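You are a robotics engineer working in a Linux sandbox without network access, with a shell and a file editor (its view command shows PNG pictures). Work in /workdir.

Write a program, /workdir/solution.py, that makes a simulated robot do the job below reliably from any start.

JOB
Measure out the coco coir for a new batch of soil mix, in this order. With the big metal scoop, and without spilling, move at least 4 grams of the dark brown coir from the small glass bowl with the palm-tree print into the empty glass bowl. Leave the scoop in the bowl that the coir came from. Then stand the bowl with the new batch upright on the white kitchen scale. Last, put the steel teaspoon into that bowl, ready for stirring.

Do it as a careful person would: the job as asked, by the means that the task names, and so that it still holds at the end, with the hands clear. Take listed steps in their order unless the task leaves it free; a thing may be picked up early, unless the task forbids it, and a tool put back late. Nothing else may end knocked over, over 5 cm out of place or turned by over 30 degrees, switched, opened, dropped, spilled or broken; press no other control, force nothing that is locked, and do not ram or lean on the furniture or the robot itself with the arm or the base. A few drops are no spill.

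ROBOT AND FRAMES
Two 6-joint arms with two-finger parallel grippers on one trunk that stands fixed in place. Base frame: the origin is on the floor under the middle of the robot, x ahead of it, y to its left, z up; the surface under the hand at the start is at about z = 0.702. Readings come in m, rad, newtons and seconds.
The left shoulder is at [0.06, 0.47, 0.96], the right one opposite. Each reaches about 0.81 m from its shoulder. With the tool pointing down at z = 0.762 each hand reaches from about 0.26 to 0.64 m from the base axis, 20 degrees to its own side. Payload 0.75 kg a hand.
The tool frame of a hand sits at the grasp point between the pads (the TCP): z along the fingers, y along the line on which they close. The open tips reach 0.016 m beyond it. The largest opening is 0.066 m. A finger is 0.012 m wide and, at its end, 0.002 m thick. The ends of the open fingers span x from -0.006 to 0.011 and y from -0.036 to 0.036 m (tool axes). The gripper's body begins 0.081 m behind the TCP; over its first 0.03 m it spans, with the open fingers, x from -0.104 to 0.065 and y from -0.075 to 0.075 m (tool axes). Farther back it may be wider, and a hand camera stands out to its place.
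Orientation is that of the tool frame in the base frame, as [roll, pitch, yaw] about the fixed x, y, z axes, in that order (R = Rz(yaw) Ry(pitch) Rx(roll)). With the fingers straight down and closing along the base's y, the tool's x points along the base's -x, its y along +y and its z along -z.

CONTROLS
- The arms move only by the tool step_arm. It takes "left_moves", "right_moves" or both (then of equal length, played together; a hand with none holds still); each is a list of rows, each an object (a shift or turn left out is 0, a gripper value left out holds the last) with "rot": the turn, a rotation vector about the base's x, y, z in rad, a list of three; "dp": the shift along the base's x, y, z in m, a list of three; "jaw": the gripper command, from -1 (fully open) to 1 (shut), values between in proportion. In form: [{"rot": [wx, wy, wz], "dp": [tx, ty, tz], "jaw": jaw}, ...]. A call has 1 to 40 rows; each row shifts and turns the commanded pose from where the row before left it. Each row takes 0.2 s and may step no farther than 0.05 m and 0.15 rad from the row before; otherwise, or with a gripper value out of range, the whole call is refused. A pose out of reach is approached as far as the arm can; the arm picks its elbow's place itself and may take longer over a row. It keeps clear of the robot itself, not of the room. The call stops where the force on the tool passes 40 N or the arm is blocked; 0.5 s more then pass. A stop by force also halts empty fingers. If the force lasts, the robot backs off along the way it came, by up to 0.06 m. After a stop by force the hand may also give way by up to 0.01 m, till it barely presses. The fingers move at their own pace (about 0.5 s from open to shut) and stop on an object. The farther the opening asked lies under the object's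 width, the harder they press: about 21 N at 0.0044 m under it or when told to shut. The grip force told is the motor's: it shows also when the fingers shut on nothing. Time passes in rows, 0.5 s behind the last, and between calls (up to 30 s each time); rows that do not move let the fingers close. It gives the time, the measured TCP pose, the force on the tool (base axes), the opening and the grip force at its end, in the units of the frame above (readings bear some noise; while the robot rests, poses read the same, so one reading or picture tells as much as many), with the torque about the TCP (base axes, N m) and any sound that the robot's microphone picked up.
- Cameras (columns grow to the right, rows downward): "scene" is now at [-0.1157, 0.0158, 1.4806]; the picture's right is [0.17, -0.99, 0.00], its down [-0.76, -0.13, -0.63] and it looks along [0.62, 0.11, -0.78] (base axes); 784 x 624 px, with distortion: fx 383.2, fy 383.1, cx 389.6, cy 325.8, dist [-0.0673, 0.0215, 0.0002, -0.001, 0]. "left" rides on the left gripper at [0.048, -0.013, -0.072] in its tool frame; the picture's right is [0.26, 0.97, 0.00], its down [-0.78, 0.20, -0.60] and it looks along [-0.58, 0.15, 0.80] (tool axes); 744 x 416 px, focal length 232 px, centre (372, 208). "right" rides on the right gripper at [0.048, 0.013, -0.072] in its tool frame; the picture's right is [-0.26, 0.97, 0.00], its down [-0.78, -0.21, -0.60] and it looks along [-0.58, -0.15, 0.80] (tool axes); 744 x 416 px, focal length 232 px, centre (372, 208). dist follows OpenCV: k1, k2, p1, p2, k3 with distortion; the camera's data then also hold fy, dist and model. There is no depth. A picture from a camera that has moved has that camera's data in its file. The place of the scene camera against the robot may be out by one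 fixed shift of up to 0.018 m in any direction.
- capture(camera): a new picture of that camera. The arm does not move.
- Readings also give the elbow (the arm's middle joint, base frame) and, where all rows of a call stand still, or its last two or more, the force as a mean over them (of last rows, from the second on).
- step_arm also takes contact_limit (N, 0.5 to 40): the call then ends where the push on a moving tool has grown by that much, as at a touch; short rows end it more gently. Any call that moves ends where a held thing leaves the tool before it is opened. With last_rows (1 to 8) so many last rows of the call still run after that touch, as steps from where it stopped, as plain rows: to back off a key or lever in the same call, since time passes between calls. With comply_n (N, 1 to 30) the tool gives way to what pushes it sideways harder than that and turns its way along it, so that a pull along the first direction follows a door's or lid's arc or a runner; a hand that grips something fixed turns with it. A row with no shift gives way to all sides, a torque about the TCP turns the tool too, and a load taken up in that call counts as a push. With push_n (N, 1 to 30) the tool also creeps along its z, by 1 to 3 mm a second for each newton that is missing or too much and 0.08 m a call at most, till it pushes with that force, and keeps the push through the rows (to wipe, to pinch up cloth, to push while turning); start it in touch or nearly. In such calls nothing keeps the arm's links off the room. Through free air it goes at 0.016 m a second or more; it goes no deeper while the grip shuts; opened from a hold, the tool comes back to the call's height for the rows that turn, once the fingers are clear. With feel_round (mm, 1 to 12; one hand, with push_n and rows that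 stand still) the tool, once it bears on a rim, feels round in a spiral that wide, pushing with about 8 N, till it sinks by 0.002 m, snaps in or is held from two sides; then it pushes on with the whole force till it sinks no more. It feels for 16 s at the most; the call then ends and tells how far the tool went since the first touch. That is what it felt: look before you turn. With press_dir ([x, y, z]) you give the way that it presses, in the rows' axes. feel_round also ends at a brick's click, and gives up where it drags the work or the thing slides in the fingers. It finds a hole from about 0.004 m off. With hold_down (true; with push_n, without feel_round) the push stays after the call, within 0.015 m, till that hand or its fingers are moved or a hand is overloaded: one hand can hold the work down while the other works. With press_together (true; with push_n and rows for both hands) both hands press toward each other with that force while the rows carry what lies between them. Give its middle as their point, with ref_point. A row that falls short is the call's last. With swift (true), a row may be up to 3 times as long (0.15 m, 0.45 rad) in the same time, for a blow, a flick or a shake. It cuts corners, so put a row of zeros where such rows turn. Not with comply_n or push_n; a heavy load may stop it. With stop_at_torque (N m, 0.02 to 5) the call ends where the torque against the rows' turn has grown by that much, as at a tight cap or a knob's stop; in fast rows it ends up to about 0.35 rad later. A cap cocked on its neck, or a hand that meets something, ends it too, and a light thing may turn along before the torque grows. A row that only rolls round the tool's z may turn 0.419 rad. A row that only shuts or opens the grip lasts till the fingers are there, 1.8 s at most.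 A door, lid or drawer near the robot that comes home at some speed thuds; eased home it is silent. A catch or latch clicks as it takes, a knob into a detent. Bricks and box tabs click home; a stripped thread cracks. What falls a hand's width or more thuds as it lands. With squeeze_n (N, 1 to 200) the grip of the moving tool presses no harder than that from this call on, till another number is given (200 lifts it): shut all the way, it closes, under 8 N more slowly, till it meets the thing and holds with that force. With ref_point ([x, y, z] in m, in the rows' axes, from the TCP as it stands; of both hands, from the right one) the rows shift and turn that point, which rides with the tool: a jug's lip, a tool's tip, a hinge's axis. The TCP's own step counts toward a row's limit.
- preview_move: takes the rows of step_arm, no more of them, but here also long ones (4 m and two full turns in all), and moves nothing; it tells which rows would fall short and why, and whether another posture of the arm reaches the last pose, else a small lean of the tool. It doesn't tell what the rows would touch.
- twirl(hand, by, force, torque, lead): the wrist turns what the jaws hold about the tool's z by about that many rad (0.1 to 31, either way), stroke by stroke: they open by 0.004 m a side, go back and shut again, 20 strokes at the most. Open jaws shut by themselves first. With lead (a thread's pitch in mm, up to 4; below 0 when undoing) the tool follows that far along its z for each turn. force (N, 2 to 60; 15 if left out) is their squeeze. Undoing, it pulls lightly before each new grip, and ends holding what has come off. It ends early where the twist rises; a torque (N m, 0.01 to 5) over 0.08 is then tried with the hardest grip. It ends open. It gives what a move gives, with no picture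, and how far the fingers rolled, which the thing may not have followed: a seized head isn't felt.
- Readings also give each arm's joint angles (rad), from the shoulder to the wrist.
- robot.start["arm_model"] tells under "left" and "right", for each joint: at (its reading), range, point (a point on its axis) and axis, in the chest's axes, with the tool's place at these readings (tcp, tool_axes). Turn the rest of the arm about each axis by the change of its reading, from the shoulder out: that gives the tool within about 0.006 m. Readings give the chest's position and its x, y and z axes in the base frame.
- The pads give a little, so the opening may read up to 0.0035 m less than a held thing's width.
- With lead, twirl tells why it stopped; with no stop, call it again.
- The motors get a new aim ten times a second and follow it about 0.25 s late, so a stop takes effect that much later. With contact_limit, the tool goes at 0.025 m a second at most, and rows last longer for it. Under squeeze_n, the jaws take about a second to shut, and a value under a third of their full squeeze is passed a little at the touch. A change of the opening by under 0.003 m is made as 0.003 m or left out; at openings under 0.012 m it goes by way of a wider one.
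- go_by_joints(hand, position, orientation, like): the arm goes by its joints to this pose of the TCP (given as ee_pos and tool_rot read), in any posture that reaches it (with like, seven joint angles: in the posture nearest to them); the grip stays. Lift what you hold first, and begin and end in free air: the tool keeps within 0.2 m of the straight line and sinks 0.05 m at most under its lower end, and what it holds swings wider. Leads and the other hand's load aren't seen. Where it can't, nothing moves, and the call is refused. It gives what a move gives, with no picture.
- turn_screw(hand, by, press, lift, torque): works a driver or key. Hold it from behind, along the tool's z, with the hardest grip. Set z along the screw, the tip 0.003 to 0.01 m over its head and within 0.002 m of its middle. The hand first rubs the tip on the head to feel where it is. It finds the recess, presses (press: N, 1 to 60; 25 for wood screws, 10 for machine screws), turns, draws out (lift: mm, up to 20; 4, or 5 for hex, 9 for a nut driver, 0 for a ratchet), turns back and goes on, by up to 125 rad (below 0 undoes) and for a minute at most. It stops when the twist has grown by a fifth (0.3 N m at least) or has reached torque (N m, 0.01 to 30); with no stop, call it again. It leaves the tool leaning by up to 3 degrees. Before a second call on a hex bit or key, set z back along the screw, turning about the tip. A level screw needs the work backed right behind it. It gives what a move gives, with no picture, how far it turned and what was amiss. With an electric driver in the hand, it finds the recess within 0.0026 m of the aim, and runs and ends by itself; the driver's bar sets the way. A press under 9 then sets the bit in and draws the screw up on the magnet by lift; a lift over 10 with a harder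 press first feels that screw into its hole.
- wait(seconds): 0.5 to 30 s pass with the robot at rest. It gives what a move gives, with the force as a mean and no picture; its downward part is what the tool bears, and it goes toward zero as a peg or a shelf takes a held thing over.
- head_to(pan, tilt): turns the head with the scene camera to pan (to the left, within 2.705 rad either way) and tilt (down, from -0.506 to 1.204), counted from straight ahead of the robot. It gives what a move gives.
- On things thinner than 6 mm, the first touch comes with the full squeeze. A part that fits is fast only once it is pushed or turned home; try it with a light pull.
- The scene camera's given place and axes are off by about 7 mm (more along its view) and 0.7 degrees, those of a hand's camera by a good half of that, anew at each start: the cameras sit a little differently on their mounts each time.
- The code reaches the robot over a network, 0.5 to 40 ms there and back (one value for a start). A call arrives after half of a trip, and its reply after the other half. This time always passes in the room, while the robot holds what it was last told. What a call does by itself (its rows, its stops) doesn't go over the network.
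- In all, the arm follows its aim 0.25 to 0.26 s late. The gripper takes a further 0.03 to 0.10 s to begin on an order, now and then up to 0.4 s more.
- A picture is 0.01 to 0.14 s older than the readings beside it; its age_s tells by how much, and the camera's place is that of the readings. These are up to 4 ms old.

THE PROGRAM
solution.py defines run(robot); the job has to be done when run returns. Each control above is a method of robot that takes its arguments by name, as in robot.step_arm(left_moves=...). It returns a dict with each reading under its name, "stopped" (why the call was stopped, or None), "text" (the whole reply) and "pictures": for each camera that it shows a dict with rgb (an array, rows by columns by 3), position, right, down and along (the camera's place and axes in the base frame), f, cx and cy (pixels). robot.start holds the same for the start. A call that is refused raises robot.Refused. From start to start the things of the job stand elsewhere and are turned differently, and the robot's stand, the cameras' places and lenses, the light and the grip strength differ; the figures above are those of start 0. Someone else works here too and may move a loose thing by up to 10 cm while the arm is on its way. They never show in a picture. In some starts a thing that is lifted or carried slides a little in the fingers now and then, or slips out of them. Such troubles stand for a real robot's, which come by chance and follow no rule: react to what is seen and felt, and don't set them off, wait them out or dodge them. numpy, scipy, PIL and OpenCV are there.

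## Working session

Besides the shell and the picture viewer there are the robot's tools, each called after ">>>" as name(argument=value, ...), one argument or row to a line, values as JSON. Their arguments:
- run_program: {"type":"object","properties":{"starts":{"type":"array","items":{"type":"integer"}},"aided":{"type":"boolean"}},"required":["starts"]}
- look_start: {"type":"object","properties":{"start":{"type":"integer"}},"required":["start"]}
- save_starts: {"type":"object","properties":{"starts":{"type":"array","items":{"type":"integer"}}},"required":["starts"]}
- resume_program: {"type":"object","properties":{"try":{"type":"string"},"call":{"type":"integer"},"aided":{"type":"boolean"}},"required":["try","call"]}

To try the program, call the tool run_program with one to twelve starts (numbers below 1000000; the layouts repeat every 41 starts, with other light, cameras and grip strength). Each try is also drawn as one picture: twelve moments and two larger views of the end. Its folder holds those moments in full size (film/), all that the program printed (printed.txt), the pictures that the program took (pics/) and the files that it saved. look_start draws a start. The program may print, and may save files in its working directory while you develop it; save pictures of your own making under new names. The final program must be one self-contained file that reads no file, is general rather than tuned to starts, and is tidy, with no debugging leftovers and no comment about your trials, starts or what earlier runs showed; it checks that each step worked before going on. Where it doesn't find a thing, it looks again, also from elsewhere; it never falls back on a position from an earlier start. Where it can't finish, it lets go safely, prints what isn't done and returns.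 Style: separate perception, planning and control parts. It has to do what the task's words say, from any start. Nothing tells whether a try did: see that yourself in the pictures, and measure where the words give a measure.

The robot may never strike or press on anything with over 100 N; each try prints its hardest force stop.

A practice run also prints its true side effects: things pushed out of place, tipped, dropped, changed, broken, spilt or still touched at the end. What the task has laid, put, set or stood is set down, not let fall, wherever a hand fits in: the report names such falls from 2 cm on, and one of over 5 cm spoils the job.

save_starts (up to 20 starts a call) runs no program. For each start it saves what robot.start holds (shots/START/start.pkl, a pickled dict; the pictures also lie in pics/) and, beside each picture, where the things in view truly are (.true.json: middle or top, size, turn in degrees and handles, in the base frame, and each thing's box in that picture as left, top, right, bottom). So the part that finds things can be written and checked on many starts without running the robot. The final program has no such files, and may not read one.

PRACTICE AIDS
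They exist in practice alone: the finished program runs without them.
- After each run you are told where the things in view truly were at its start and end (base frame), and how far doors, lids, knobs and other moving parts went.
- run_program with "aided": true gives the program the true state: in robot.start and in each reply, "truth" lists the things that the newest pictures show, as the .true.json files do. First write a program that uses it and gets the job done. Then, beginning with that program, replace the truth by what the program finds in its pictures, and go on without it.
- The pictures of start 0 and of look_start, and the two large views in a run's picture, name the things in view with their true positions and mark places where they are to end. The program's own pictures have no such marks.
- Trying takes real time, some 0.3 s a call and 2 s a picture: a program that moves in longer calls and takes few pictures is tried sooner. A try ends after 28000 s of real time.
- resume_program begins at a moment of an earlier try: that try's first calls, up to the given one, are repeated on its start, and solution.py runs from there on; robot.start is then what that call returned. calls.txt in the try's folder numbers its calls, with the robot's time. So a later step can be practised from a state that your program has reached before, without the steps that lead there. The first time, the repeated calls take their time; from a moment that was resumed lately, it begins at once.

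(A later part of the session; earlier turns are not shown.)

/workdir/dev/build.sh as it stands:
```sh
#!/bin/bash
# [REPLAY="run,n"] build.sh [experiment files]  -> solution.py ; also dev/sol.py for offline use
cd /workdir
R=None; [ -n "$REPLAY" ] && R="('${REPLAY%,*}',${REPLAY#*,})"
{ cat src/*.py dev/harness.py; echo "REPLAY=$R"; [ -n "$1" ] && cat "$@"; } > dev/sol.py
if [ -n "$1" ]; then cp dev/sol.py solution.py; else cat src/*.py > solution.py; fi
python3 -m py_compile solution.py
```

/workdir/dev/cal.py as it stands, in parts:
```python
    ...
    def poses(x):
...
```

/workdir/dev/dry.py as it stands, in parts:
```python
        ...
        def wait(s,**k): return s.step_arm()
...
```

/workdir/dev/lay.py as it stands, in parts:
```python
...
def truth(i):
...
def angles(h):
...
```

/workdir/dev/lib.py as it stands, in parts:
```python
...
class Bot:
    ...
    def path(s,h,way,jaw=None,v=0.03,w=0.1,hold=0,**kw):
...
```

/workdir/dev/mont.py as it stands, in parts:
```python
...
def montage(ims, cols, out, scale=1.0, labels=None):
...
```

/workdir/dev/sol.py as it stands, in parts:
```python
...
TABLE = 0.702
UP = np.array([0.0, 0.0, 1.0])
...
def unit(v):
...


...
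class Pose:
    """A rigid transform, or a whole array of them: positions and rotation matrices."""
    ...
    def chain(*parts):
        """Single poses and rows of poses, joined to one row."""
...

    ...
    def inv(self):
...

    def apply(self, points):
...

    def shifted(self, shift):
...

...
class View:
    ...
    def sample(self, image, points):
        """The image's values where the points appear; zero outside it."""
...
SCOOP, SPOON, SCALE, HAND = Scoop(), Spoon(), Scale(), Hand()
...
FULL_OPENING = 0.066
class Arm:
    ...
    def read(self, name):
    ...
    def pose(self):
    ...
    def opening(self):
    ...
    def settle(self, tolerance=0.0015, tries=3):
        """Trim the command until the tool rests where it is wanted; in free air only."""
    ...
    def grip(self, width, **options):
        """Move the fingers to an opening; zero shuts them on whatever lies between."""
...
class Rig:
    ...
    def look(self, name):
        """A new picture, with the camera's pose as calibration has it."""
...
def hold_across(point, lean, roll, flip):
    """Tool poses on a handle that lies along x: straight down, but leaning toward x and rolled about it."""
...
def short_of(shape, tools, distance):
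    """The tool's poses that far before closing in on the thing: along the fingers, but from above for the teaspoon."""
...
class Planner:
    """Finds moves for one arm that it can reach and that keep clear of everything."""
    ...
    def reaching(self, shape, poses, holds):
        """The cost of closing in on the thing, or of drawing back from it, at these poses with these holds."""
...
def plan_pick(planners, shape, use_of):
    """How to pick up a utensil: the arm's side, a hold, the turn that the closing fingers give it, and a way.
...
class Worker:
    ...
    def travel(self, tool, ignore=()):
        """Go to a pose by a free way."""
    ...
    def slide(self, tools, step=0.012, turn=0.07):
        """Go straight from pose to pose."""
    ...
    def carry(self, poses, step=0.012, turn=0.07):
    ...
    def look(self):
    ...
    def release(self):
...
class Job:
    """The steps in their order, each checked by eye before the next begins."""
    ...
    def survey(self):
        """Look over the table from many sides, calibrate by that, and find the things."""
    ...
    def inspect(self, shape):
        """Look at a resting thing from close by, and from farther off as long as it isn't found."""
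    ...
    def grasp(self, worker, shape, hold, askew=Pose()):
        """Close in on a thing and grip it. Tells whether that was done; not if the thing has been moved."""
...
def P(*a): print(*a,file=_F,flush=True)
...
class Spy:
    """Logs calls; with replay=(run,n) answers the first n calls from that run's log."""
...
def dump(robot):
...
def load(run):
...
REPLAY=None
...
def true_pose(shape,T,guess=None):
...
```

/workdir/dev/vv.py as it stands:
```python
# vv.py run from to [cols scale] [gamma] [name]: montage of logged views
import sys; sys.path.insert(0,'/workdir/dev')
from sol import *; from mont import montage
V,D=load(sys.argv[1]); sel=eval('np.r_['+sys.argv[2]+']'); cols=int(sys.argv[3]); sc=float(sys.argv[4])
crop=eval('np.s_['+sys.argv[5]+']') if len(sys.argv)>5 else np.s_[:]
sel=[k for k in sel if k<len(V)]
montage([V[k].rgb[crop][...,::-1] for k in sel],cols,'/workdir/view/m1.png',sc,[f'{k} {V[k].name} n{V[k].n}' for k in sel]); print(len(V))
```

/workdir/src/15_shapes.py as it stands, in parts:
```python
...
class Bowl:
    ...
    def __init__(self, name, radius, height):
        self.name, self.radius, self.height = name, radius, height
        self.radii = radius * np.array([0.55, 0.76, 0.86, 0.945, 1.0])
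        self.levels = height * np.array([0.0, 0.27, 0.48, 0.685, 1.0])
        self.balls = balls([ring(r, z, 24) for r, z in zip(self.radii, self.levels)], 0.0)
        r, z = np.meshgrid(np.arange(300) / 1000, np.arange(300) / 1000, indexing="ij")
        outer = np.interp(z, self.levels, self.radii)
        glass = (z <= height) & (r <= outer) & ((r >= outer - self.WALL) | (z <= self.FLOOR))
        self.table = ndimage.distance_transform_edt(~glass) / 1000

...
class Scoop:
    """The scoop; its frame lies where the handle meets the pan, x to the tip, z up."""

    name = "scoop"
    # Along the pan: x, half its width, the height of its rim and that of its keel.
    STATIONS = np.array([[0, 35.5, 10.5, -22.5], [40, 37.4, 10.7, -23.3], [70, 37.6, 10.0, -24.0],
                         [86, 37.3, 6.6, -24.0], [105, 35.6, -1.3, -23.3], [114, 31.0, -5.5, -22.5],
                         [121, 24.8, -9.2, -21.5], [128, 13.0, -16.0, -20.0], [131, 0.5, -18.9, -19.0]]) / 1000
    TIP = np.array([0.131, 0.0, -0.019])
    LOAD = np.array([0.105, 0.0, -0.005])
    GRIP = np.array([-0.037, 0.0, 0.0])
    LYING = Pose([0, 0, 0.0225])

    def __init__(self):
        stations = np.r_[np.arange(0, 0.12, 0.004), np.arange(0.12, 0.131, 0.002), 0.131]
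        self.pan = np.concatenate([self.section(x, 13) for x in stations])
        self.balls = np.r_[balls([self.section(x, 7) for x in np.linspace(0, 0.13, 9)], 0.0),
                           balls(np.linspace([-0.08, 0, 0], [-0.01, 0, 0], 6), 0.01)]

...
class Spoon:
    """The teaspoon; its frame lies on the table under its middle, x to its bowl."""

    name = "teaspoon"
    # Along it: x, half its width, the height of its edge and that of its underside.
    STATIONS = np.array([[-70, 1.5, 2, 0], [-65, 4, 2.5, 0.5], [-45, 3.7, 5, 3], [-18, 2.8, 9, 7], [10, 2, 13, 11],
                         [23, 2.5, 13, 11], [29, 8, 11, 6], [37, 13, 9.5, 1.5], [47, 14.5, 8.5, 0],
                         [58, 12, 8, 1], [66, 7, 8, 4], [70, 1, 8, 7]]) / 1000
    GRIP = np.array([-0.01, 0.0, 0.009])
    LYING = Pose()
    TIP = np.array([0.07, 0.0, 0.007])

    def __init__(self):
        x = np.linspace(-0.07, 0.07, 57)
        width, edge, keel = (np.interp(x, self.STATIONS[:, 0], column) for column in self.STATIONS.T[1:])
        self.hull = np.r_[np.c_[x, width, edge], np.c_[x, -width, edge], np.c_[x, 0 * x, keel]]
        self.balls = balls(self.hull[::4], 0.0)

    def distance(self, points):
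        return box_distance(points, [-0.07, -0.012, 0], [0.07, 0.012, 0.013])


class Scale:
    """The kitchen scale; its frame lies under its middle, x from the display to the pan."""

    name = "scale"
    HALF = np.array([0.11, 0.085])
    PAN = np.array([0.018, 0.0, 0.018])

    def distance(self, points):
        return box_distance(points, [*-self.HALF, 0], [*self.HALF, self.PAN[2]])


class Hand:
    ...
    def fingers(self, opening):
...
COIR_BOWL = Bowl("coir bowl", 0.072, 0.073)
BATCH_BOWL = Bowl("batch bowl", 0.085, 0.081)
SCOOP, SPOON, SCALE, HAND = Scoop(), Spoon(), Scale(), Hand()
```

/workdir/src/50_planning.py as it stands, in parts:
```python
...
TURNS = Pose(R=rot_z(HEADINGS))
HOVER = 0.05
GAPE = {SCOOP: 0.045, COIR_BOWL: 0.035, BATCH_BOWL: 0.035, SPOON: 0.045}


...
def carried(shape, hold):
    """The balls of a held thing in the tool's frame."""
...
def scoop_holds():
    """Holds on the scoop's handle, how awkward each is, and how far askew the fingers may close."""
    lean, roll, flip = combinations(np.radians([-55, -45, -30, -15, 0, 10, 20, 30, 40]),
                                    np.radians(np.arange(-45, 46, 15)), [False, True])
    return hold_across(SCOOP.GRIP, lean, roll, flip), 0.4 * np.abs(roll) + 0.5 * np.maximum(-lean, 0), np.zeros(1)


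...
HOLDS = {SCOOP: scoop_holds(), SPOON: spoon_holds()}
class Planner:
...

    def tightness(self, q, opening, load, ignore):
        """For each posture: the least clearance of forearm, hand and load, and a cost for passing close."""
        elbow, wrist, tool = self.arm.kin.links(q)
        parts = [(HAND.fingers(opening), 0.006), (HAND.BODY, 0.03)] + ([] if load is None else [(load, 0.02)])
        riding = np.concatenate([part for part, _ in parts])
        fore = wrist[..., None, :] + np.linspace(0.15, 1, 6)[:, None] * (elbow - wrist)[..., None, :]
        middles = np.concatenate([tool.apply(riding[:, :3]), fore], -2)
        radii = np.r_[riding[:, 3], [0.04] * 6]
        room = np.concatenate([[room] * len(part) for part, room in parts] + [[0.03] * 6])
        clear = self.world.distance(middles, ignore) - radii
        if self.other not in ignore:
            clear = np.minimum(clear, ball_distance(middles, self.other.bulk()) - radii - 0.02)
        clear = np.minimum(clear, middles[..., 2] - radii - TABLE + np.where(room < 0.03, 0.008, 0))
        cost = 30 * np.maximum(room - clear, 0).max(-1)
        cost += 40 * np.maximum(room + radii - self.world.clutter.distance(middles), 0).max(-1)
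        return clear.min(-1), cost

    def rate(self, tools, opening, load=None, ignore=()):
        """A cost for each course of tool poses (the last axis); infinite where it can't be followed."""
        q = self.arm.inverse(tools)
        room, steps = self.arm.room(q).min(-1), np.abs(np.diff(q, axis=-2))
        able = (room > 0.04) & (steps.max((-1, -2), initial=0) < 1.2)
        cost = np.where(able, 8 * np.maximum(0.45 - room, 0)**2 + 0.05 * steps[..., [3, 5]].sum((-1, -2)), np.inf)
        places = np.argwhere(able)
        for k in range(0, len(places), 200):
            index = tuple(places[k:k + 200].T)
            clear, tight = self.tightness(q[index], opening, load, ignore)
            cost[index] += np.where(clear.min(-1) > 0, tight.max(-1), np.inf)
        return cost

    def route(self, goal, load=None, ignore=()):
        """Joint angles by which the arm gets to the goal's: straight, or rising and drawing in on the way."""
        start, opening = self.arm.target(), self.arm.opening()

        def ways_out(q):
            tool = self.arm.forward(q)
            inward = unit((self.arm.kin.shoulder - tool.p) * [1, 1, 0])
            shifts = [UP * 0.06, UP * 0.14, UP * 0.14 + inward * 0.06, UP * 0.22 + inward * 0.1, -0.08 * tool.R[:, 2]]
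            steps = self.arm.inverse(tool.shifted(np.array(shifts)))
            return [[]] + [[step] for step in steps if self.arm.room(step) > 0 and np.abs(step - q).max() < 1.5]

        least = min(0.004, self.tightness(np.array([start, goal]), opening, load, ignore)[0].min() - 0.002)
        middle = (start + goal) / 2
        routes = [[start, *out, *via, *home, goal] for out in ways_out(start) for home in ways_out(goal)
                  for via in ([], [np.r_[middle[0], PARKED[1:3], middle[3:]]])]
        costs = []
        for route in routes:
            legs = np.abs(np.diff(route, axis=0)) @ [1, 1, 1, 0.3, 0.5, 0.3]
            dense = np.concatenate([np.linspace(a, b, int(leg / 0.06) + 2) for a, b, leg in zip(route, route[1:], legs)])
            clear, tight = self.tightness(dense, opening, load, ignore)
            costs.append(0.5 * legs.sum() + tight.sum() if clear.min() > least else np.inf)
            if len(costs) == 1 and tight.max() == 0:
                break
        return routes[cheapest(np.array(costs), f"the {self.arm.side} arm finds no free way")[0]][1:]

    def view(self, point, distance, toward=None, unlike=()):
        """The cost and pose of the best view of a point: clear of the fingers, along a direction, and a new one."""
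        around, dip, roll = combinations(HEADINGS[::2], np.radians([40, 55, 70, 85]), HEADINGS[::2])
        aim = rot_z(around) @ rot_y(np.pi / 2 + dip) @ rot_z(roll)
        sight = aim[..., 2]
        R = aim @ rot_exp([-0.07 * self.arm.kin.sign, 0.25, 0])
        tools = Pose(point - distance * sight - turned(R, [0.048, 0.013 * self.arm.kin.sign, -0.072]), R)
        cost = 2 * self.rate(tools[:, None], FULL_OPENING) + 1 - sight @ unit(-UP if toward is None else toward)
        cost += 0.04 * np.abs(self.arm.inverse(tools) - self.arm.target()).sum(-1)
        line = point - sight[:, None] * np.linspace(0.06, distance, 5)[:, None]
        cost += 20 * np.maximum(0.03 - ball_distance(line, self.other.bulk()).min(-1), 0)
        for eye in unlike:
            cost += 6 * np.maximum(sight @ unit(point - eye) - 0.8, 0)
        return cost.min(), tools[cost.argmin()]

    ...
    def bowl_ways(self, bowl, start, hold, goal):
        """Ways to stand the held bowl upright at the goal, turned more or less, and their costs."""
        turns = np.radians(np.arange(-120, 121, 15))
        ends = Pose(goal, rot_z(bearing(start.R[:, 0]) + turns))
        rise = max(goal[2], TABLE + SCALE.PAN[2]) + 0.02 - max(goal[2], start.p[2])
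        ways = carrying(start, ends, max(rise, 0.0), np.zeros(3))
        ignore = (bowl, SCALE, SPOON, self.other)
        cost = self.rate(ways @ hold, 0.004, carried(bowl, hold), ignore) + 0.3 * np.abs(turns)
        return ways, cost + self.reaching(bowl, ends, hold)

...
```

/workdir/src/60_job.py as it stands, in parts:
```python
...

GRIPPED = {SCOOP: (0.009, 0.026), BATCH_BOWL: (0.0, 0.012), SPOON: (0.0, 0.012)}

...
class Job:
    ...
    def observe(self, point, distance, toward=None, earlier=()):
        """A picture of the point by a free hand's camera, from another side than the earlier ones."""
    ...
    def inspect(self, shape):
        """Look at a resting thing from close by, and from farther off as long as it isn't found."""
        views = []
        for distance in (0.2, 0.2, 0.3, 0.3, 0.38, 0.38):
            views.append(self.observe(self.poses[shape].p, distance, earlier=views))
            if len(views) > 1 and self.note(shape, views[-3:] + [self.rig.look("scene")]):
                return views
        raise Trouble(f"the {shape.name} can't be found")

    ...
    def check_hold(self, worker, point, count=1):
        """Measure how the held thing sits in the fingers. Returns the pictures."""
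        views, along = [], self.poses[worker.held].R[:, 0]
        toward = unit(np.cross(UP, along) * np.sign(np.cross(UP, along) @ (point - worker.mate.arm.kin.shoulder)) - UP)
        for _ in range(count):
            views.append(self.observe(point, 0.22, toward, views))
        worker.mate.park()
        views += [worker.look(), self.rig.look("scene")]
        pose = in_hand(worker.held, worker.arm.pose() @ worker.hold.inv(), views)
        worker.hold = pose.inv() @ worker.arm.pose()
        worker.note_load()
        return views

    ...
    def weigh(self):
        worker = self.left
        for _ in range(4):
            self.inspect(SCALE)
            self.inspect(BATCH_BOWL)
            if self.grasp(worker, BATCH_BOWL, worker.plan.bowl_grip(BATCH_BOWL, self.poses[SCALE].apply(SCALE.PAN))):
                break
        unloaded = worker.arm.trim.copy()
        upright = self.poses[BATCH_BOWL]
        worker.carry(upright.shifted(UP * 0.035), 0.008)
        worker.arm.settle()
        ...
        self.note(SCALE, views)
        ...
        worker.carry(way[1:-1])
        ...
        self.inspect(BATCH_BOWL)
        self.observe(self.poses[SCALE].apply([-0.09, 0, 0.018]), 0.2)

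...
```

```bash
cd /workdir && export OMP_NUM_THREADS=1 OPENBLAS_NUM_THREADS=1; sed -n 205,222p runs/013_start0/calls.txt | cut -c1-200; cat > dev/calls.py <<'E'
import sys; sys.path.insert(0,'/workdir/dev')
from sol import *
D=pickle=_=None
import pickle
D=pickle.load(open(f'/workdir/runs/{sys.argv[1]}/log.pkl','rb')); names=sys.argv[4:] 
for n in range(int(sys.argv[2]),min(int(sys.argv[3]),len(D['calls']))+1):
    name,kw,r=D['calls'][n-1]; side='left' if 'left_moves' in kw else 'right' if 'right_moves' in kw else None
    s=f"{n} {name} {kw.get('camera','')}"
    if side:
        T=Pose(r[side+'_ee_pos'],Rotation.from_euler('xyz',r[side+'_tool_rot']).as_matrix())
        s+=f"{side[0]}x{len(kw[side+'_moves'])} t{r['clock']:.0f} {T.p} z{T.R[:,2].round(2)} F{np.round(r[side+'_contact_force'])} o{r[side+'_opening']} {r['stopped'] or ''}"
    for t in r.get('truth') or []:
        if any(k in t['name'] for k in names) and 'centre' in t and name!='capture':
            s+=f" | {t['centre']} {t.get('yaw')} {t.get('tilt')}"
            if side and t.get('handles'): d=T.R.T@unit(np.array(t['centre'])-t['handles'][0]); s+=f" pitch {np.degrees(np.arcsin(d[2])):.0f} in{(T.inv().apply(t['handles'][0])*1000).round()}"
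    if name not in('wait',): print(s)
E
python3 dev/calls.py 013_start0 206 221 medium; python3 dev/calls.py 013_start0 88 160 scoop | grep -v capt | grep -v ' lx'; python3 dev/vv.py 013_start0 55:61 3 0.62
```

```text
205 326.1 s capture
206 326.1 s capture
207 333.6 s step_arm
208 336.1 s step_arm
209 337.1 s wait
210 337.1 s capture
211 339.7 s step_arm
212 340.7 s wait
213 340.8 s capture
214 340.8 s capture
215 344.9 s step_arm
216 345.9 s wait
217 345.9 s capture
218 350.5 s step_arm
219 351.5 s wait
220 351.5 s capture
221 351.5 s capture
206 capture scene
207 step_arm rx34 t334 [ 0.331 -0.504  1.071] z[ 0.14  0.02 -0.99] F[13. -1.  5.] o0.0659  | [0.37, 0.1, 0.742] -90.0 0
208 step_arm lx10 t336 [0.342 0.281 0.822] z[-0.35  0.09 -0.93] F[-12.   7.   4.] o0.0659  | [0.37, 0.1, 0.742] -90.0 0
210 capture left
211 step_arm lx10 t340 [0.366 0.332 0.811] z[-0.5  -0.38 -0.78] F[-1.  0.  4.] o0.0659  | [0.37, 0.1, 0.742] -90.0 0
213 capture left
214 capture scene
215 step_arm lx15 t345 [0.36  0.1   0.818] z[-0.03  0.18 -0.98] F[-12.  17.   1.] o0.0659  | [0.331, 0.024, 0.748] -111.0 9
217 capture left
218 step_arm lx20 t350 [0.33  0.091 0.808] z[ 0.21  0.26 -0.94] F[ 10. -17.  -5.] o0.0659  | [0.335, 0.027, 0.742] -111.0 0
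220 capture left
221 capture scene
88 step_arm rx1 t137 [ 0.324 -0.137  0.769] z[ 0.06 -0.16 -0.99] F[11. 14. -8.] o0.0449  | [0.331, -0.208, 0.723] 89.0 0 pitch 13 in[-1. -5. 43.]
89 step_arm rx1 t138 [ 0.324 -0.137  0.771] z[ 0.08 -0.16 -0.98] F[ 8.  9. -8.] o0.0449  | [0.331, -0.208, 0.723] 89.0 0 pitch 13 in[-0. -3. 45.]
93 step_arm rx3 t140 [ 0.328 -0.14   0.75 ] z[ 0.08 -0.15 -0.98] F[2. 5. 6.] o0.0449  | [0.331, -0.208, 0.723] 89.0 0 pitch 12 in[-0. -1. 23.]
94 step_arm rx1 t140 [ 0.328 -0.14   0.747] z[ 0.09 -0.15 -0.98] F[2. 4. 6.] o0.0449  | [0.331, -0.208, 0.723] 89.0 0 pitch 12 in[-0. -2. 21.]
95 step_arm rx4 t142 [ 0.329 -0.146  0.722] z[ 0.08 -0.15 -0.98] F[2. 4. 7.] o0.0449  | [0.331, -0.208, 0.723] 89.0 0 pitch 12 in[-2. -3. -5.]
96 step_arm rx2 t143 [ 0.328 -0.146  0.722] z[ 0.08 -0.15 -0.98] F[-4. -4.  5.] o0.016  | [0.331, -0.208, 0.723] 89.0 0 pitch 12 in[-2. -3. -6.]
97 step_arm rx3 t144 [ 0.328 -0.148  0.747] z[ 0.08 -0.16 -0.98] F[  8.  12. -12.] o0.016  | [0.332, -0.209, 0.738] 91.0 8 pitch 22 in[-2. -3. -5.]
98 step_arm rx23 t150 [ 0.386 -0.024  0.947] z[-0.57  0.59 -0.57] F[-20. -16.   0.] o0.016  | [0.398, -0.031, 0.89] 151.0 77 pitch 26 in[-5.  0. -7.]
99 step_arm rx1 t151 [ 0.389 -0.023  0.943] z[-0.56  0.61 -0.57] F[25. 18. -4.] o0.016  | [0.402, -0.028, 0.886] 162.0 77 pitch 25 in[-5.  1. -6.]
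100 step_arm rx1 t151 [ 0.388 -0.023  0.956] z[-0.55  0.62 -0.55] F[24. 18. -3.] o0.016  | [0.401, -0.026, 0.899] 167.0 78 pitch 26 in[-5.  1. -6.]
101 step_arm rx1 t152 [ 0.386 -0.025  0.956] z[-0.56  0.62 -0.55] F[23. 18. -4.] o0.016  | [0.398, -0.028, 0.899] 165.0 78 pitch 26 in[-5.  1. -6.]
109 step_arm rx4 t163 [ 0.386 -0.024  0.924] z[-0.55  0.63 -0.55] F[4. 2. 4.] o0.016  | [0.402, -0.029, 0.868] 163.0 75 pitch 23 in[-6.  0. -7.]
110 step_arm rx1 t164 [ 0.386 -0.025  0.917] z[-0.55  0.62 -0.56] F[2. 1. 4.] o0.016  | [0.402, -0.031, 0.862] 161.0 74 pitch 23 in[-6.  1. -7.]
111 step_arm rx1 t164 [ 0.386 -0.025  0.917] z[-0.55  0.62 -0.56] F[-22. -15.   0.] o0.016  | [0.403, -0.031, 0.861] 160.0 74 pitch 22 in[-6.  1. -7.]
112 step_arm rx40 t173 [ 0.363 -0.017  0.806] z[ 0.11  0.24 -0.97] F[11. 14. -8.] o0.016  | [0.416, -0.044, 0.793] 154.0 17 pitch 16 in[-3.  1. -6.]
113 step_arm rx18 t177 [ 0.334 -0.005  0.796] z[ 0.44  0.03 -0.9 ] F[  0.   0. -11.] o0.016  | [0.392, -0.029, 0.796] 158.0 8 pitch 26 in[-1.  1. -5.]
121 step_arm rx25 t192 [0.22  0.063 0.813] z[ 0.25  0.34 -0.9 ] F[ 0. -5. -7.] o0.016  | [0.275, 0.083, 0.806] -157.0 12 pitch 30 in[-4.  4. -6.]
122 step_arm rx1 t192 [0.226 0.067 0.819] z[ 0.27  0.36 -0.9 ] F[ -4. -15.   3.] o0.016  | [0.282, 0.087, 0.812] -157.0 13 pitch 30 in[-4.  4. -6.]
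123 step_arm rx1 t193 [0.229 0.07  0.82 ] z[ 0.27  0.36 -0.89] F[ -4. -18.   2.] o0.016  | [0.285, 0.089, 0.814] -158.0 13 pitch 30 in[-4.  4. -5.]
124 step_arm rx1 t194 [0.231 0.068 0.817] z[ 0.28  0.36 -0.89] F[1. 3. 4.] o0.016  | [0.287, 0.087, 0.811] -159.0 13 pitch 30 in[-4.  4. -5.]
128 step_arm rx40 t204 [0.316 0.104 0.865] z[-0.2   0.88 -0.42] F[2. 4. 6.] o0.0156  | [0.339, 0.105, 0.814] -177.0 83 pitch 22 in[-8. -0. -7.]
129 step_arm rx13 t207 [0.369 0.08  0.868] z[-0.02  0.99 -0.15] F[3. 4. 6.] o0.0156  | [0.371, 0.089, 0.814] -88.0 99 pitch 21 in[-9. -1. -6.]
131 step_arm rx13 t211 [0.272 0.11  0.843] z[-0.23  0.71 -0.66] F[-0. -1. -8.] o0.0152  | [0.311, 0.111, 0.801] -178.0 66 pitch 24 in[-6.  0. -8.]
132 step_arm rx4 t213 [0.271 0.111 0.877] z[-0.24  0.7  -0.67] F[ -2.  -1. -11.] o0.0152  | [0.31, 0.111, 0.835] -179.0 66 pitch 24 in[-6.  1. -8.]
140 step_arm rx8 t224 [ 0.393 -0.027  0.947] z[-0.54  0.6  -0.59] F[-22. -14.  -2.] o0.0152  | [0.41, -0.034, 0.893] 157.0 74 pitch 23 in[-5.  0. -8.]
141 step_arm rx1 t225 [ 0.388 -0.024  0.949] z[-0.56  0.62 -0.56] F[22. 15. -4.] o0.0152  | [0.405, -0.029, 0.894] 163.0 76 pitch 24 in[-5.  0. -9.]
142 step_arm rx1 t225 [ 0.385 -0.023  0.954] z[-0.56  0.62 -0.55] F[23. 16. -5.] o0.0152  | [0.403, -0.026, 0.9] 171.0 77 pitch 24 in[-6.  0. -8.]
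143 step_arm rx1 t226 [ 0.386 -0.024  0.955] z[-0.56  0.62 -0.55] F[20. 13. -4.] o0.0152  | [0.404, -0.027, 0.901] 170.0 77 pitch 23 in[-6.  1. -8.]
151 step_arm rx4 t237 [ 0.387 -0.024  0.924] z[-0.54  0.63 -0.56] F[5. 3. 5.] o0.0152  | [0.405, -0.028, 0.87] 171.0 76 pitch 23 in[-6.  0. -8.]
152 step_arm rx1 t238 [ 0.386 -0.025  0.917] z[-0.55  0.62 -0.56] F[-21. -15.  -1.] o0.0152  | [0.405, -0.029, 0.863] 168.0 75 pitch 23 in[-6. -0. -8.]
153 step_arm rx40 t246 [ 0.365 -0.018  0.806] z[ 0.11  0.23 -0.97] F[11. 15. -7.] o0.0152  | [0.418, -0.042, 0.792] 155.0 25 pitch 19 in[-4.  2. -8.]
154 step_arm rx18 t250 [ 0.336 -0.005  0.795] z[ 0.43  0.03 -0.9 ] F[ -0.   0. -10.] o0.0152  | [0.393, -0.028, 0.797] 158.0 19 pitch 26 in[-2.  1. -7.]
61
```

View /workdir/view/m1.png

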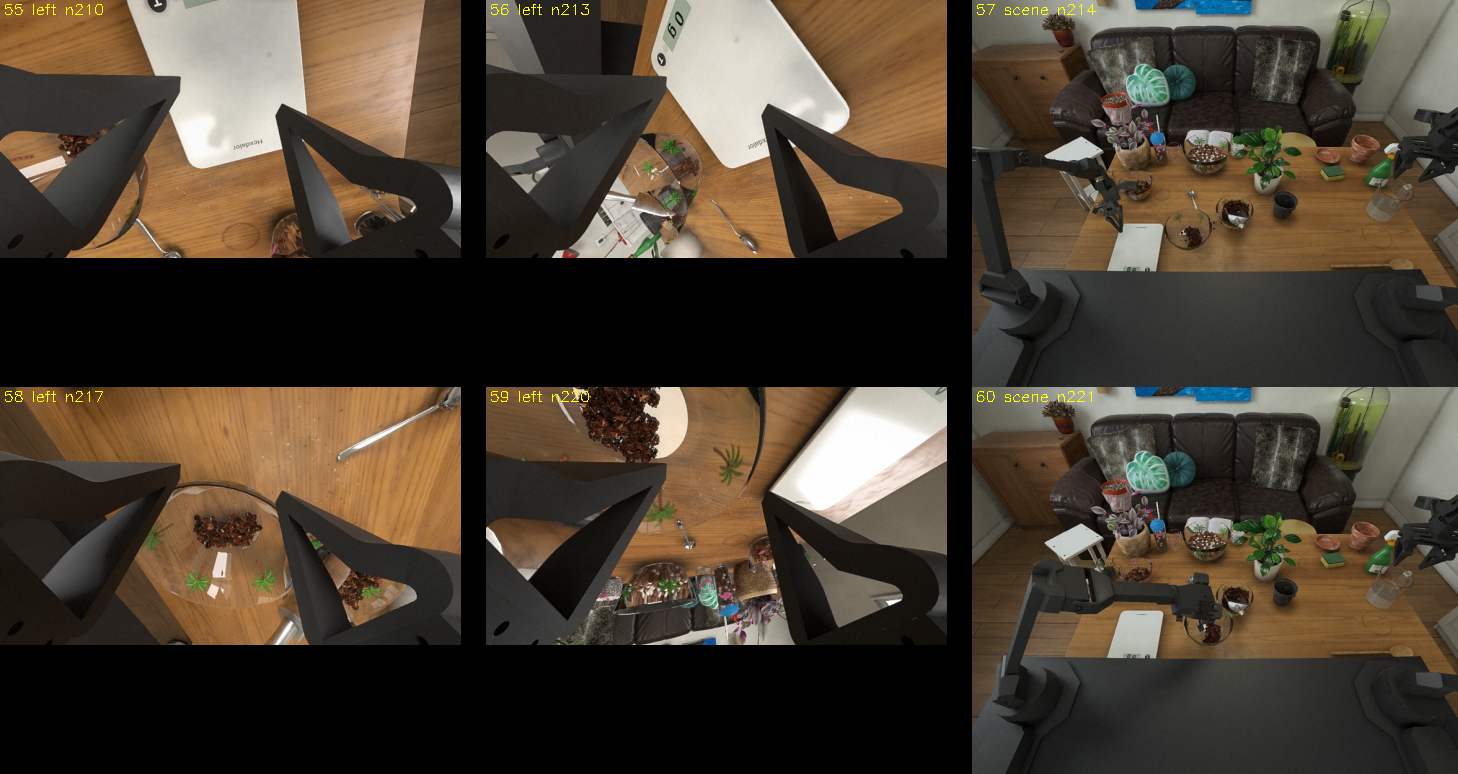

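```bash
cd /workdir && export OMP_NUM_THREADS=1 OPENBLAS_NUM_THREADS=1; cat > dev/e5.py <<'E'
def run(robot):
    robot=Spy(robot,REPLAY)
    try:
        job=Job(robot); job.survey(); w=job.right; a=w.arm
        job.inspect(SCOOP); side,hold,askew,way=plan_pick([w.plan],SCOOP,Planner.scoop_use)
        job.grasp(w,SCOOP,hold,askew); w.carry(way[1:-1]); a.settle(); w.carry(way[-1],0.008); w.release(); job.inspect(SCOOP)
        P('resume',robot.n)
        def pitch():
            t=robot.truth['flour scoop']; T=a.pose(); d=T.R.T@unit(np.array(t['centre'])-t['handles'][0]); return round(np.degrees(np.arcsin(d[2])))
        for x,lean,flip,deep in [(-0.037,10,0,0),(-0.025,10,0,0),(-0.018,10,0,0),(-0.03,10,0,0.003),(-0.05,10,0,0),(-0.065,10,0,0),(-0.037,20,0,0),(-0.025,20,0,0),(-0.037,30,0,0),(-0.028,30,0,0),(-0.037,0,0,0),(-0.025,0,0,0),(-0.037,10,1,0),(-0.025,10,1,0),(-0.037,30,1,0),(-0.028,30,1,0),(-0.037,-30,0,0)]:
            job.rig.look('scene'); S=job.poses[SCOOP]=true_pose(SCOOP,robot.truth)
            G=hold_across([x,0,0],np.radians(lean),np.radians(10),bool(flip))@Pose([0,0,deep])
            if not np.isfinite(w.plan.reaching(SCOOP,S[None],G)).all(): P(x,lean,flip,'no reach'); continue
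            w.travel(short_of(SCOOP,S@G,0.04)); a.grip(0.04); a.settle(); w.slide(S@G); a.settle(tries=1); a.grip(0); p=[pitch()]
            t=robot.truth['flour scoop']; hp=a.pose().inv().apply(t['handles'][0])*1000
            w.slide((S@G).shifted(UP*0.06),0.02); p.append(pitch())
            w.slide(Pose.chain((S@G).shifted(UP*0.03),(S@G).shifted(UP*0.07),(S@G).shifted(UP*0.03),(S@G).shifted(UP*0.07)),0.02); robot.wait(seconds=8); p.append(pitch())
            P(x,lean,flip,deep,'open',a.opening(),a.read('gripper_force'),'pitch',p,hp.round())
            w.slide(S@G); a.grip(0.04); w.slide(short_of(SCOOP,S@G,0.04))
    except Exception: P(_tb.format_exc()); print(_tb.format_exc()[-400:])
    finally: dump(robot)
E
REPLAY=013_start0,85 dev/build.sh dev/stub.py dev/e5.py; python3 - <<'E'
import sys; sys.path.insert(0,'/workdir/dev')
from sol import *; from mont import montage
V,D=load('013_start0')
ims=[]
for k in (22,23,25):
    v=V[k]; S=true_pose(SCOOP,v.truth); res=0.0003
    a=np.arange(-0.1,0.03,res); b=np.arange(0.025,-0.025,-res); A,B=np.meshgrid(a,b)
    im=v.sample(v.rgb,S.apply(np.stack([A,B,0*A],-1)))[...,::-1].copy()
    for xx in np.arange(-0.09,0.021,0.01):
        for y in (-0.02,-0.01,0.01,0.02): cv2.circle(im,(int((xx+0.1)/res),int((b[0]-y)/res)),1,(0,0,255) if abs(xx)<1e-6 else (255,0,0),-1)
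    ims.append(im)
montage(ims,3,'view/m1.png')
E
```

```text
(no output)
```

View /workdir/view/m1.png

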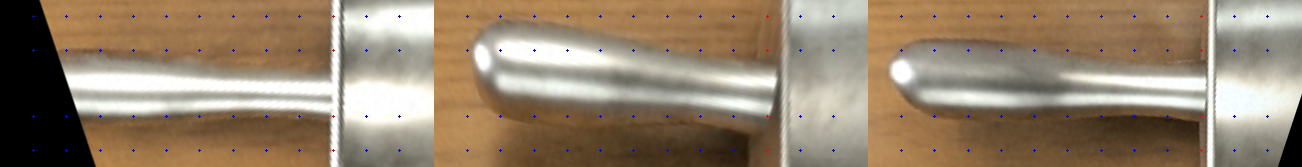

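>>> resume_program(
  try="013_start0",
  call=85,
  aided=true,
)

```text
start 0: the program ran to its end; ended at 424 s after 161 calls; force stops 0; side effects: none; picture: runs/014_start0/film.png
truly, at the start (base frame, m): flour scoop middle [0.262, -0.164, 0.723], turned 142.0 degrees; small palm-print bowl middle [0.46, -0.07, 0.738], turned -90.0 degrees; medium palm-print bowl middle [0.37, 0.1, 0.742], turned -90.0 degrees; kitchen scale pan top [0.338, 0.29, 0.72], turned -90.0 degrees; teaspoon middle [0.554, 0.096, 0.709], turned 19.0 degrees; kitchen scale tare button middle [0.234, 0.235, 0.721], slid to -0.0 (shut 0.0, open 0.002); kitchen scale middle [0.32, 0.29, 0.711], turned -90.0 degrees; small nursery pot middle [0.495, -0.27, 0.744], turned -90.0 degrees
truly, at the end (base frame, m): flour scoop middle [0.368, -0.199, 0.723], turned 98.0 degrees; small palm-print bowl middle [0.46, -0.07, 0.738], turned -90.0 degrees; medium palm-print bowl middle [0.37, 0.1, 0.742], turned -90.0 degrees; kitchen scale pan top [0.338, 0.29, 0.72], turned -90.0 degrees; teaspoon middle [0.554, 0.096, 0.709], turned 19.0 degrees; small nursery pot middle [0.495, -0.27, 0.744], turned -90.0 degrees; potted climbing plant middle [0.69, -0.22, 0.815], turned -90.0 degrees; plain glass tumbler middle [0.515, 0.475, 0.745], turned -20.0 degrees; kitchen scale tare button middle [0.234, 0.235, 0.721], slid to -0.0 (shut 0.0, open 0.002); kitchen scale middle [0.32, 0.29, 0.711], turned -90.0 degrees; wooden spoon middle [0.25, -0.55, 0.71], turned -90.0 degrees
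truly, parts that move: kitchen scale tare button slides from 0 (shut) to 2 (open) mm: -0 at the start, -0 to -0 on the way, -0 at the end; plant mister bottle trigger turns from 0 (shut) to 20 (open) degrees: -0 at the start, -0 to -0 on the way, -0 at the end
```

```bash
cd /workdir; cat runs/014_start0/out.txt
```

```text
resume 85
-0.037 10 0 0 open 0.0164 20.9 pitch [13, 24, 24] [-7.  1. -4.]
-0.025 10 0 0 open 0.0137 21.2 pitch [14, 14, 14] [-23.   1.  -9.]
-0.018 10 0 0 open 0.0148 21.1 pitch [13, 13, 14] [-27.  -1.  -7.]
-0.03 10 0 0.003 open 0.014 21.3 pitch [14, 22, 25] [-14.   0. -10.]
-0.05 10 0 0 open 0.0172 20.9 pitch [13, 29, 30] [ 4.  0. -4.]
-0.065 10 0 0 open 0.0179 21.4 pitch [14, 32, 37] [19.  0. -1.]
-0.037 20 0 0 open 0.016 21.0 pitch [24, 32, 32] [-6.  0. -7.]
-0.025 20 0 0 open 0.0144 21.6 pitch [23, 23, 24] [-18.   0. -10.]
-0.037 30 0 no reach
-0.028 30 0 no reach
-0.037 0 0 0 open 0.0168 21.4 pitch [3, 21, 19] [-5.  1. -3.]
-0.025 0 0 0 open 0.0137 20.8 pitch [3, 4, 4] [-22.   0.  -3.]
-0.037 10 1 no reach
-0.025 10 1 0 open 0.0144 20.8 pitch [13, 13, 21] [21. -0. -6.]
-0.037 30 1 no reach
-0.028 30 1 no reach
-0.037 -30 0 0 open 0.0172 21.1 pitch [-27, -27, -27] [-8.  0.  1.]
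```

```bash
cd /workdir && python3 - <<'E'
s=open('src/50_planning.py').read()
s=s.replace('''    """Holds on the scoop's handle, how awkward each is, and how far askew the fingers may close."""''','''    """Holds on the scoop's straight neck, how awkward each is, and how far askew the fingers may close."""''')
s=s.replace('''    return hold_across(SCOOP.GRIP, lean, roll, flip), 0.4 * np.abs(roll) + 0.5 * np.maximum(-lean, 0), np.zeros(1)
''','''    holds, fingers = hold_across(np.zeros(3), lean, roll, flip), HAND.fingers(0.03)
    x, _, z = np.moveaxis(holds.apply(fingers[:, :3]), -1, 0)
    ahead = np.where(z - 0.5 * fingers[:, 3] < SCOOP.STATIONS[0, 2], x + 0.7 * fingers[:, 3], 0).max(-1)
    holds = holds.shifted(np.outer(ahead + 0.005, [-1, 0, 0]))
    return holds, 0.4 * np.abs(roll) + 0.5 * np.maximum(-lean, 0), np.zeros(1)
''')
s=s.replace('''    def tightness(self, q, opening, load, ignore):
        """For each posture: the least clearance of forearm, hand and load, and a cost for passing close."""''','''    def tightness(self, q, opening, load, ignore, margin=0.0):
        """For each posture: the least clearance of forearm, hand and load, and a cost for passing close."""''')
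s=s.replace('''        clear = np.minimum(clear, middles[..., 2] - radii - TABLE + np.where(room < 0.03, 0.008, 0))
''','''        clear = np.minimum(clear, middles[..., 2] - radii - TABLE + np.where(room < 0.03, 0.008, 0))
        room = np.maximum(room, margin)
''')
s=s.replace('''    def rate(self, tools, opening, load=None, ignore=()):''','''    def rate(self, tools, opening, load=None, ignore=(), margin=0.0):''')
s=s.replace('''self.tightness(q[index], opening, load, ignore)
            cost[index] += np.where(clear.min(-1) > 0, tight.max(-1), np.inf)''','''self.tightness(q[index], opening, load, ignore, margin)
            cost[index] += np.where(clear.min(-1) > 0.6 * margin, tight.max(-1), np.inf)''')
s=s.replace('''        least = min(0.004, self''','''        least = min(0.01, self''')
s=s.replace('''self.tightness(dense, opening, load, ignore)''','''self.tightness(dense, opening, load, ignore, MARGIN)''')
s=s.replace('''self.rate(tools[:, None], FULL_OPENING) + 1''','''self.rate(tools[:, None], FULL_OPENING, margin=MARGIN) + 1''')
s=s.replace('''HOVER = 0.05
''','''HOVER = 0.05
MARGIN = 0.045
''')
s=s.replace('''        cost = self.rate(ways @ hold, 0.004, carried(bowl, hold), ignore) + 0.3 * np.abs(turns)
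''','''        cost = self.rate(ways @ hold, 0.004, ignore=ignore) + 0.3 * np.abs(turns)
''')
s=s.replace("TABLE + SCALE.PAN[2]) + 0.02 -","TABLE + SCALE.PAN[2]) + 0.024 -")
open('src/50_planning.py','w').write(s)
s=open('src/15_shapes.py').read()
s=s.replace("GRIP = np.array([-0.037, 0.0, 0.0])","GRIP = np.array([-0.025, 0.0, 0.0])")
open('src/15_shapes.py','w').write(s)
s=open('src/60_job.py').read()
s=s.replace('''        for distance in (0.2, 0.2, 0.3, 0.3, 0.38, 0.38):
            views.append(self.observe(self.poses[shape].p, distance, earlier=views))''','''        for farther in (0.0, 0.0, 0.08, 0.08, 0.15, 0.15):
            views.append(self.observe(self.poses[shape].apply(shape.MIDDLE), SIGHT[shape] + farther, earlier=views))''')
s=s.replace('''GRIPPED =''','''SIGHT = {SCOOP: 0.24, SPOON: 0.22, COIR_BOWL: 0.25, BATCH_BOWL: 0.27, SCALE: 0.32}
GRIPPED =''')
s=s.replace("self.observe(point, 0.22, toward, views)","self.observe(point, SIGHT[worker.held], toward, views)")
s=s.replace("upright.shifted(UP * 0.035)","upright.shifted(UP * 0.04)")
s=s.replace("apply([-0.09, 0, 0.018]), 0.2)","apply([-0.09, 0, 0.018]), 0.26)")
open('src/60_job.py','w').write(s)
s=open('src/15_shapes.py').read()
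s=s.replace('''        self.radii = radius''','''        self.MIDDLE = UP * height * 0.7
        self.radii = radius''')
s=s.replace('''    LOAD = np.array([0.105''','''    MIDDLE = np.array([0.02, 0.0, 0.0])
    LOAD = np.array([0.105''')
s=s.replace('''    GRIP = np.array([-0.01, 0.0, 0.009])''','''    MIDDLE = np.array([0.0, 0.0, 0.007])
    GRIP = np.array([-0.01, 0.0, 0.009])''')
s=s.replace('''    PAN = np.array([0.018''','''    MIDDLE = np.array([0.0, 0.0, 0.018])
    PAN = np.array([0.018''')
open('src/15_shapes.py','w').write(s)
E
export OMP_NUM_THREADS=1 OPENBLAS_NUM_THREADS=1; dev/build.sh; python3 - <<'E'
import sys; sys.path.insert(0,'/workdir/dev')
from lay import *
H=HOLDS[SCOOP][0]
for k in range(H.shape[0]):
    if abs(H.R[k,1,2])<0.3 and H.R[k,1,2]>=-0.01: print(angles(H[k]),H.p[k,0].round(4),end=' | ')
E
(python3 dev/t1.py $(seq 0 20) > /tmp/a.txt 2>&1 &  python3 dev/t1.py $(seq 21 40) > /tmp/b.txt 2>&1; wait); echo; cat /tmp/a.txt /tmp/b.txt | cut -d'|' -f1-3 | cut -c1-110; grep -c TROUB /tmp/a.txt /tmp/b.txt
```

```text
lean -55 roll   0 flip 0 -0.0835 | lean -55 roll   0 flip 1 -0.0336 | lean -55 roll  15 flip 0 -0.0835 | lean -55 roll  15 flip 1 -0.0534 | lean -55 roll  30 flip 0 -0.0835 | lean -55 roll  30 flip 1 -0.0726 | lean -45 roll   0 flip 0 -0.0622 | lean -45 roll   0 flip 1 -0.018 | lean -45 roll  15 flip 0 -0.0622 | lean -45 roll  15 flip 1 -0.0311 | lean -30 roll   0 flip 0 -0.0358 | lean -30 roll   0 flip 1 -0.0163 | lean -30 roll  15 flip 0 -0.0358 | lean -30 roll  15 flip 1 -0.0262 | lean -15 roll   0 flip 0 -0.0218 | lean -15 roll   0 flip 1 -0.0141 | lean -15 roll  15 flip 0 -0.031 | lean -15 roll  15 flip 1 -0.0141 | lean   0 roll   0 flip 0 -0.0196 | lean   0 roll   0 flip 1 -0.0115 | lean   0 roll  15 flip 0 -0.0196 | lean   0 roll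  15 flip 1 -0.0115 | lean  10 roll   0 flip 0 -0.0177 | lean  10 roll   0 flip 1 -0.0121 | lean  10 roll  15 flip 0 -0.0177 | lean  10 roll  15 flip 1 -0.0121 | lean  20 roll   0 flip 0 -0.0187 | lean  20 roll   0 flip 1 -0.014 | lean  20 roll  15 flip 0 -0.0187 | lean  20 roll  15 flip 1 -0.014 | lean  30 roll   0 flip 0 -0.02 | lean  30 roll   0 flip 1 -0.0157 | lean  30 roll  15 flip 0 -0.02 | lean  30 roll  15 flip 1 -0.0157 | lean  40 roll   0 flip 0 -0.0209 | lean  40 roll   0 flip 1 -0.0171 | lean  40 roll  15 flip 0 -0.0209 | lean  40 roll  15 flip 1 -0.0171 | 
 0 [ 0.246 -0.152] -38 r | -15  -30  1 -> [ 0.326 -0.312]-120 h0.01 r |  20   15  0 TROUBLE the scoop can't re
 1 [ 0.31  -0.331]  51 r |  10   15  0 st -45 po -15 bed -15 |
 2 [ 0.276 -0.327]  96 r |  40   15  1 st  54 po  88 bed  39 |
 3 [ 0.319 -0.244]  56 r |  30   15  1 st -30 po  15 bed  15 |
 4 [ 0.264 -0.156] -93 r |  20  -15  1 st  90 po 103 bed  75 |
 5 [ 0.224 -0.227]  56 r | -30   30  1 -> [ 0.304 -0.347] 120 h0.01 r |  30    0  0 st  75 po 120 bed  75 
 6 [ 0.317 -0.141] -84 r |  20    0  1 st -30 po  15 bed  75 |
 7 [ 0.325 -0.178]-147 r |  20   15  1 st -45 po   0 bed   0 |
 8 [ 0.273 -0.311]  99 r |  10   15  0 st -60 po -30 bed-180 |
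 9 [ 0.248 -0.116] -88 r |  20  -15  0 st  90 po 120 bed 105 |
10 [ 0.271 -0.42 ]  94 r |  30   15  1 st  60 po  75 bed  30 |
11 [ 0.285 -0.363] -67 r |  20  -15  1 st -45 po   0 bed  60 |
12 [ 0.239 -0.117] -18 r | -30    0  1 -> [ 0.359 -0.157] -75 h0.01 r |  20   15  0 TROUBLE the scoop can't re
13 [ 0.31 -0.2 ] -90 r |  20    0  1 st  71 po  90 bed  41 |
14 [ 0.241 -0.346] -47 r | -30  -30  1 -> [ 0.281 -0.346]-105 h0.01 r |  30    0  0 st  75 po 105 bed  75 
15 [ 0.279 -0.189] 105 r |  20   30  1 st -30 po  15 bed -15 |
16 [ 0.231 -0.212]  20 r | -30    0  1 -> [ 0.311 -0.292] 105 h0.01 r |  30    0  0 st  75 po 120 bed  75 
17 [ 0.298 -0.18 ] -99 r |  20    0  0 st -21 po  30 bed  69 |
18 [ 0.264 -0.149]-163 r |  20   15  1 st -30 po  30 bed   0 |
19 [ 0.251 -0.218]-135 r |  20    0  0 st  75 po 105 bed  75 |
20 [ 0.267 -0.267]  44 r |   0   30  1 -> [ 0.307 -0.307] 105 h0.01 r |  30    0  1 st -33 po  30 bed  42 
21 [ 0.27  -0.158] 176 r |  20   15  1 st -30 po  30 bed   0 |
22 [ 0.313 -0.156]-102 r |  10    0  0 -> [ 0.313 -0.236]-135 h0.01 r |  20   30  1 st -30 po  15 bed -15 
23 [ 0.268 -0.162]-113 r |  20  -15  0 st  90 po 105 bed 105 |
24 [ 0.264 -0.144]-103 r |   0  -15  1 -> [ 0.304 -0.264] -90 h0.01 r |  20    0  0 st  90 po 121 bed  75 
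25 [ 0.309 -0.351] 101 r |  30    0  0 st  75 po 120 bed  75 |
26 [ 0.238 -0.295]  86 r |  30   30  1 st  36 po  75 bed  36 |
27 [ 0.31  -0.271]  66 r |  30   15  1 st -30 po  15 bed  15 |
28 [ 0.231 -0.252] -18 r | -30    0  1 -> [ 0.311 -0.332] -90 h0.01 r |  30    0  0 st  75 po 120 bed  75 
29 [ 0.261 -0.165] -81 r |  20  -15  1 st  90 po 120 bed  90 |
30 [ 0.26  -0.118] -55 r | -30  -15  1 -> [ 0.3   -0.158]  60 h0.01 r |  10   30  0 st -42 po  15 bed -12 
31 [ 0.282 -0.234]  32 r | -15    0  1 -> [ 0.322 -0.234]  75 h0.01 r |  30   15  1 st -30 po  15 bed  15 
32 [ 0.234 -0.17 ] -19 r | -30    0  1 -> [ 0.354 -0.17 ] -75 h0.01 r |  20   15  0 TROUBLE the scoop can't re
33 [ 0.235 -0.195]  33 r | -15   30  1 -> [ 0.275 -0.235]  90 h0.01 r |  10   15  0 st -45 po -15 bed   0 
34 [ 0.228 -0.121] -38 r | -30  -30  1 -> [ 0.308 -0.241]-120 h0.01 r |  10   15  0 st -45 po  15 bed -15 
35 [ 0.28  -0.206]-110 r |  20  -15  1 st  90 po 105 bed 105 |
36 [ 0.274 -0.262]   9 r | -15    0  1 -> [ 0.314 -0.262]  75 h0.01 r |  30   15  1 st -30 po  15 bed  15 
37 [ 0.255 -0.28 ] 126 r |  30    0  0 st  76 po 105 bed  76 |
38 [ 0.269 -0.241] -57 r | -15  -15  1 -> [ 0.309 -0.361] -90 h0.01 r |  30    0  0 st  75 po 120 bed  75 
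39 [ 0.241 -0.193]   0 r | -30    0  1 -> [ 0.321 -0.353] -75 h0.01 r |  30    0  0 st  75 po 120 bed  75 
40 [ 0.221 -0.274]  58 r |   0   45  1 -> [ 0.261 -0.474]  90 h0.01 r |  10   15  0 st -60 po -30 bed-165 
/tmp/a.txt:2
/tmp/b.txt:1
```

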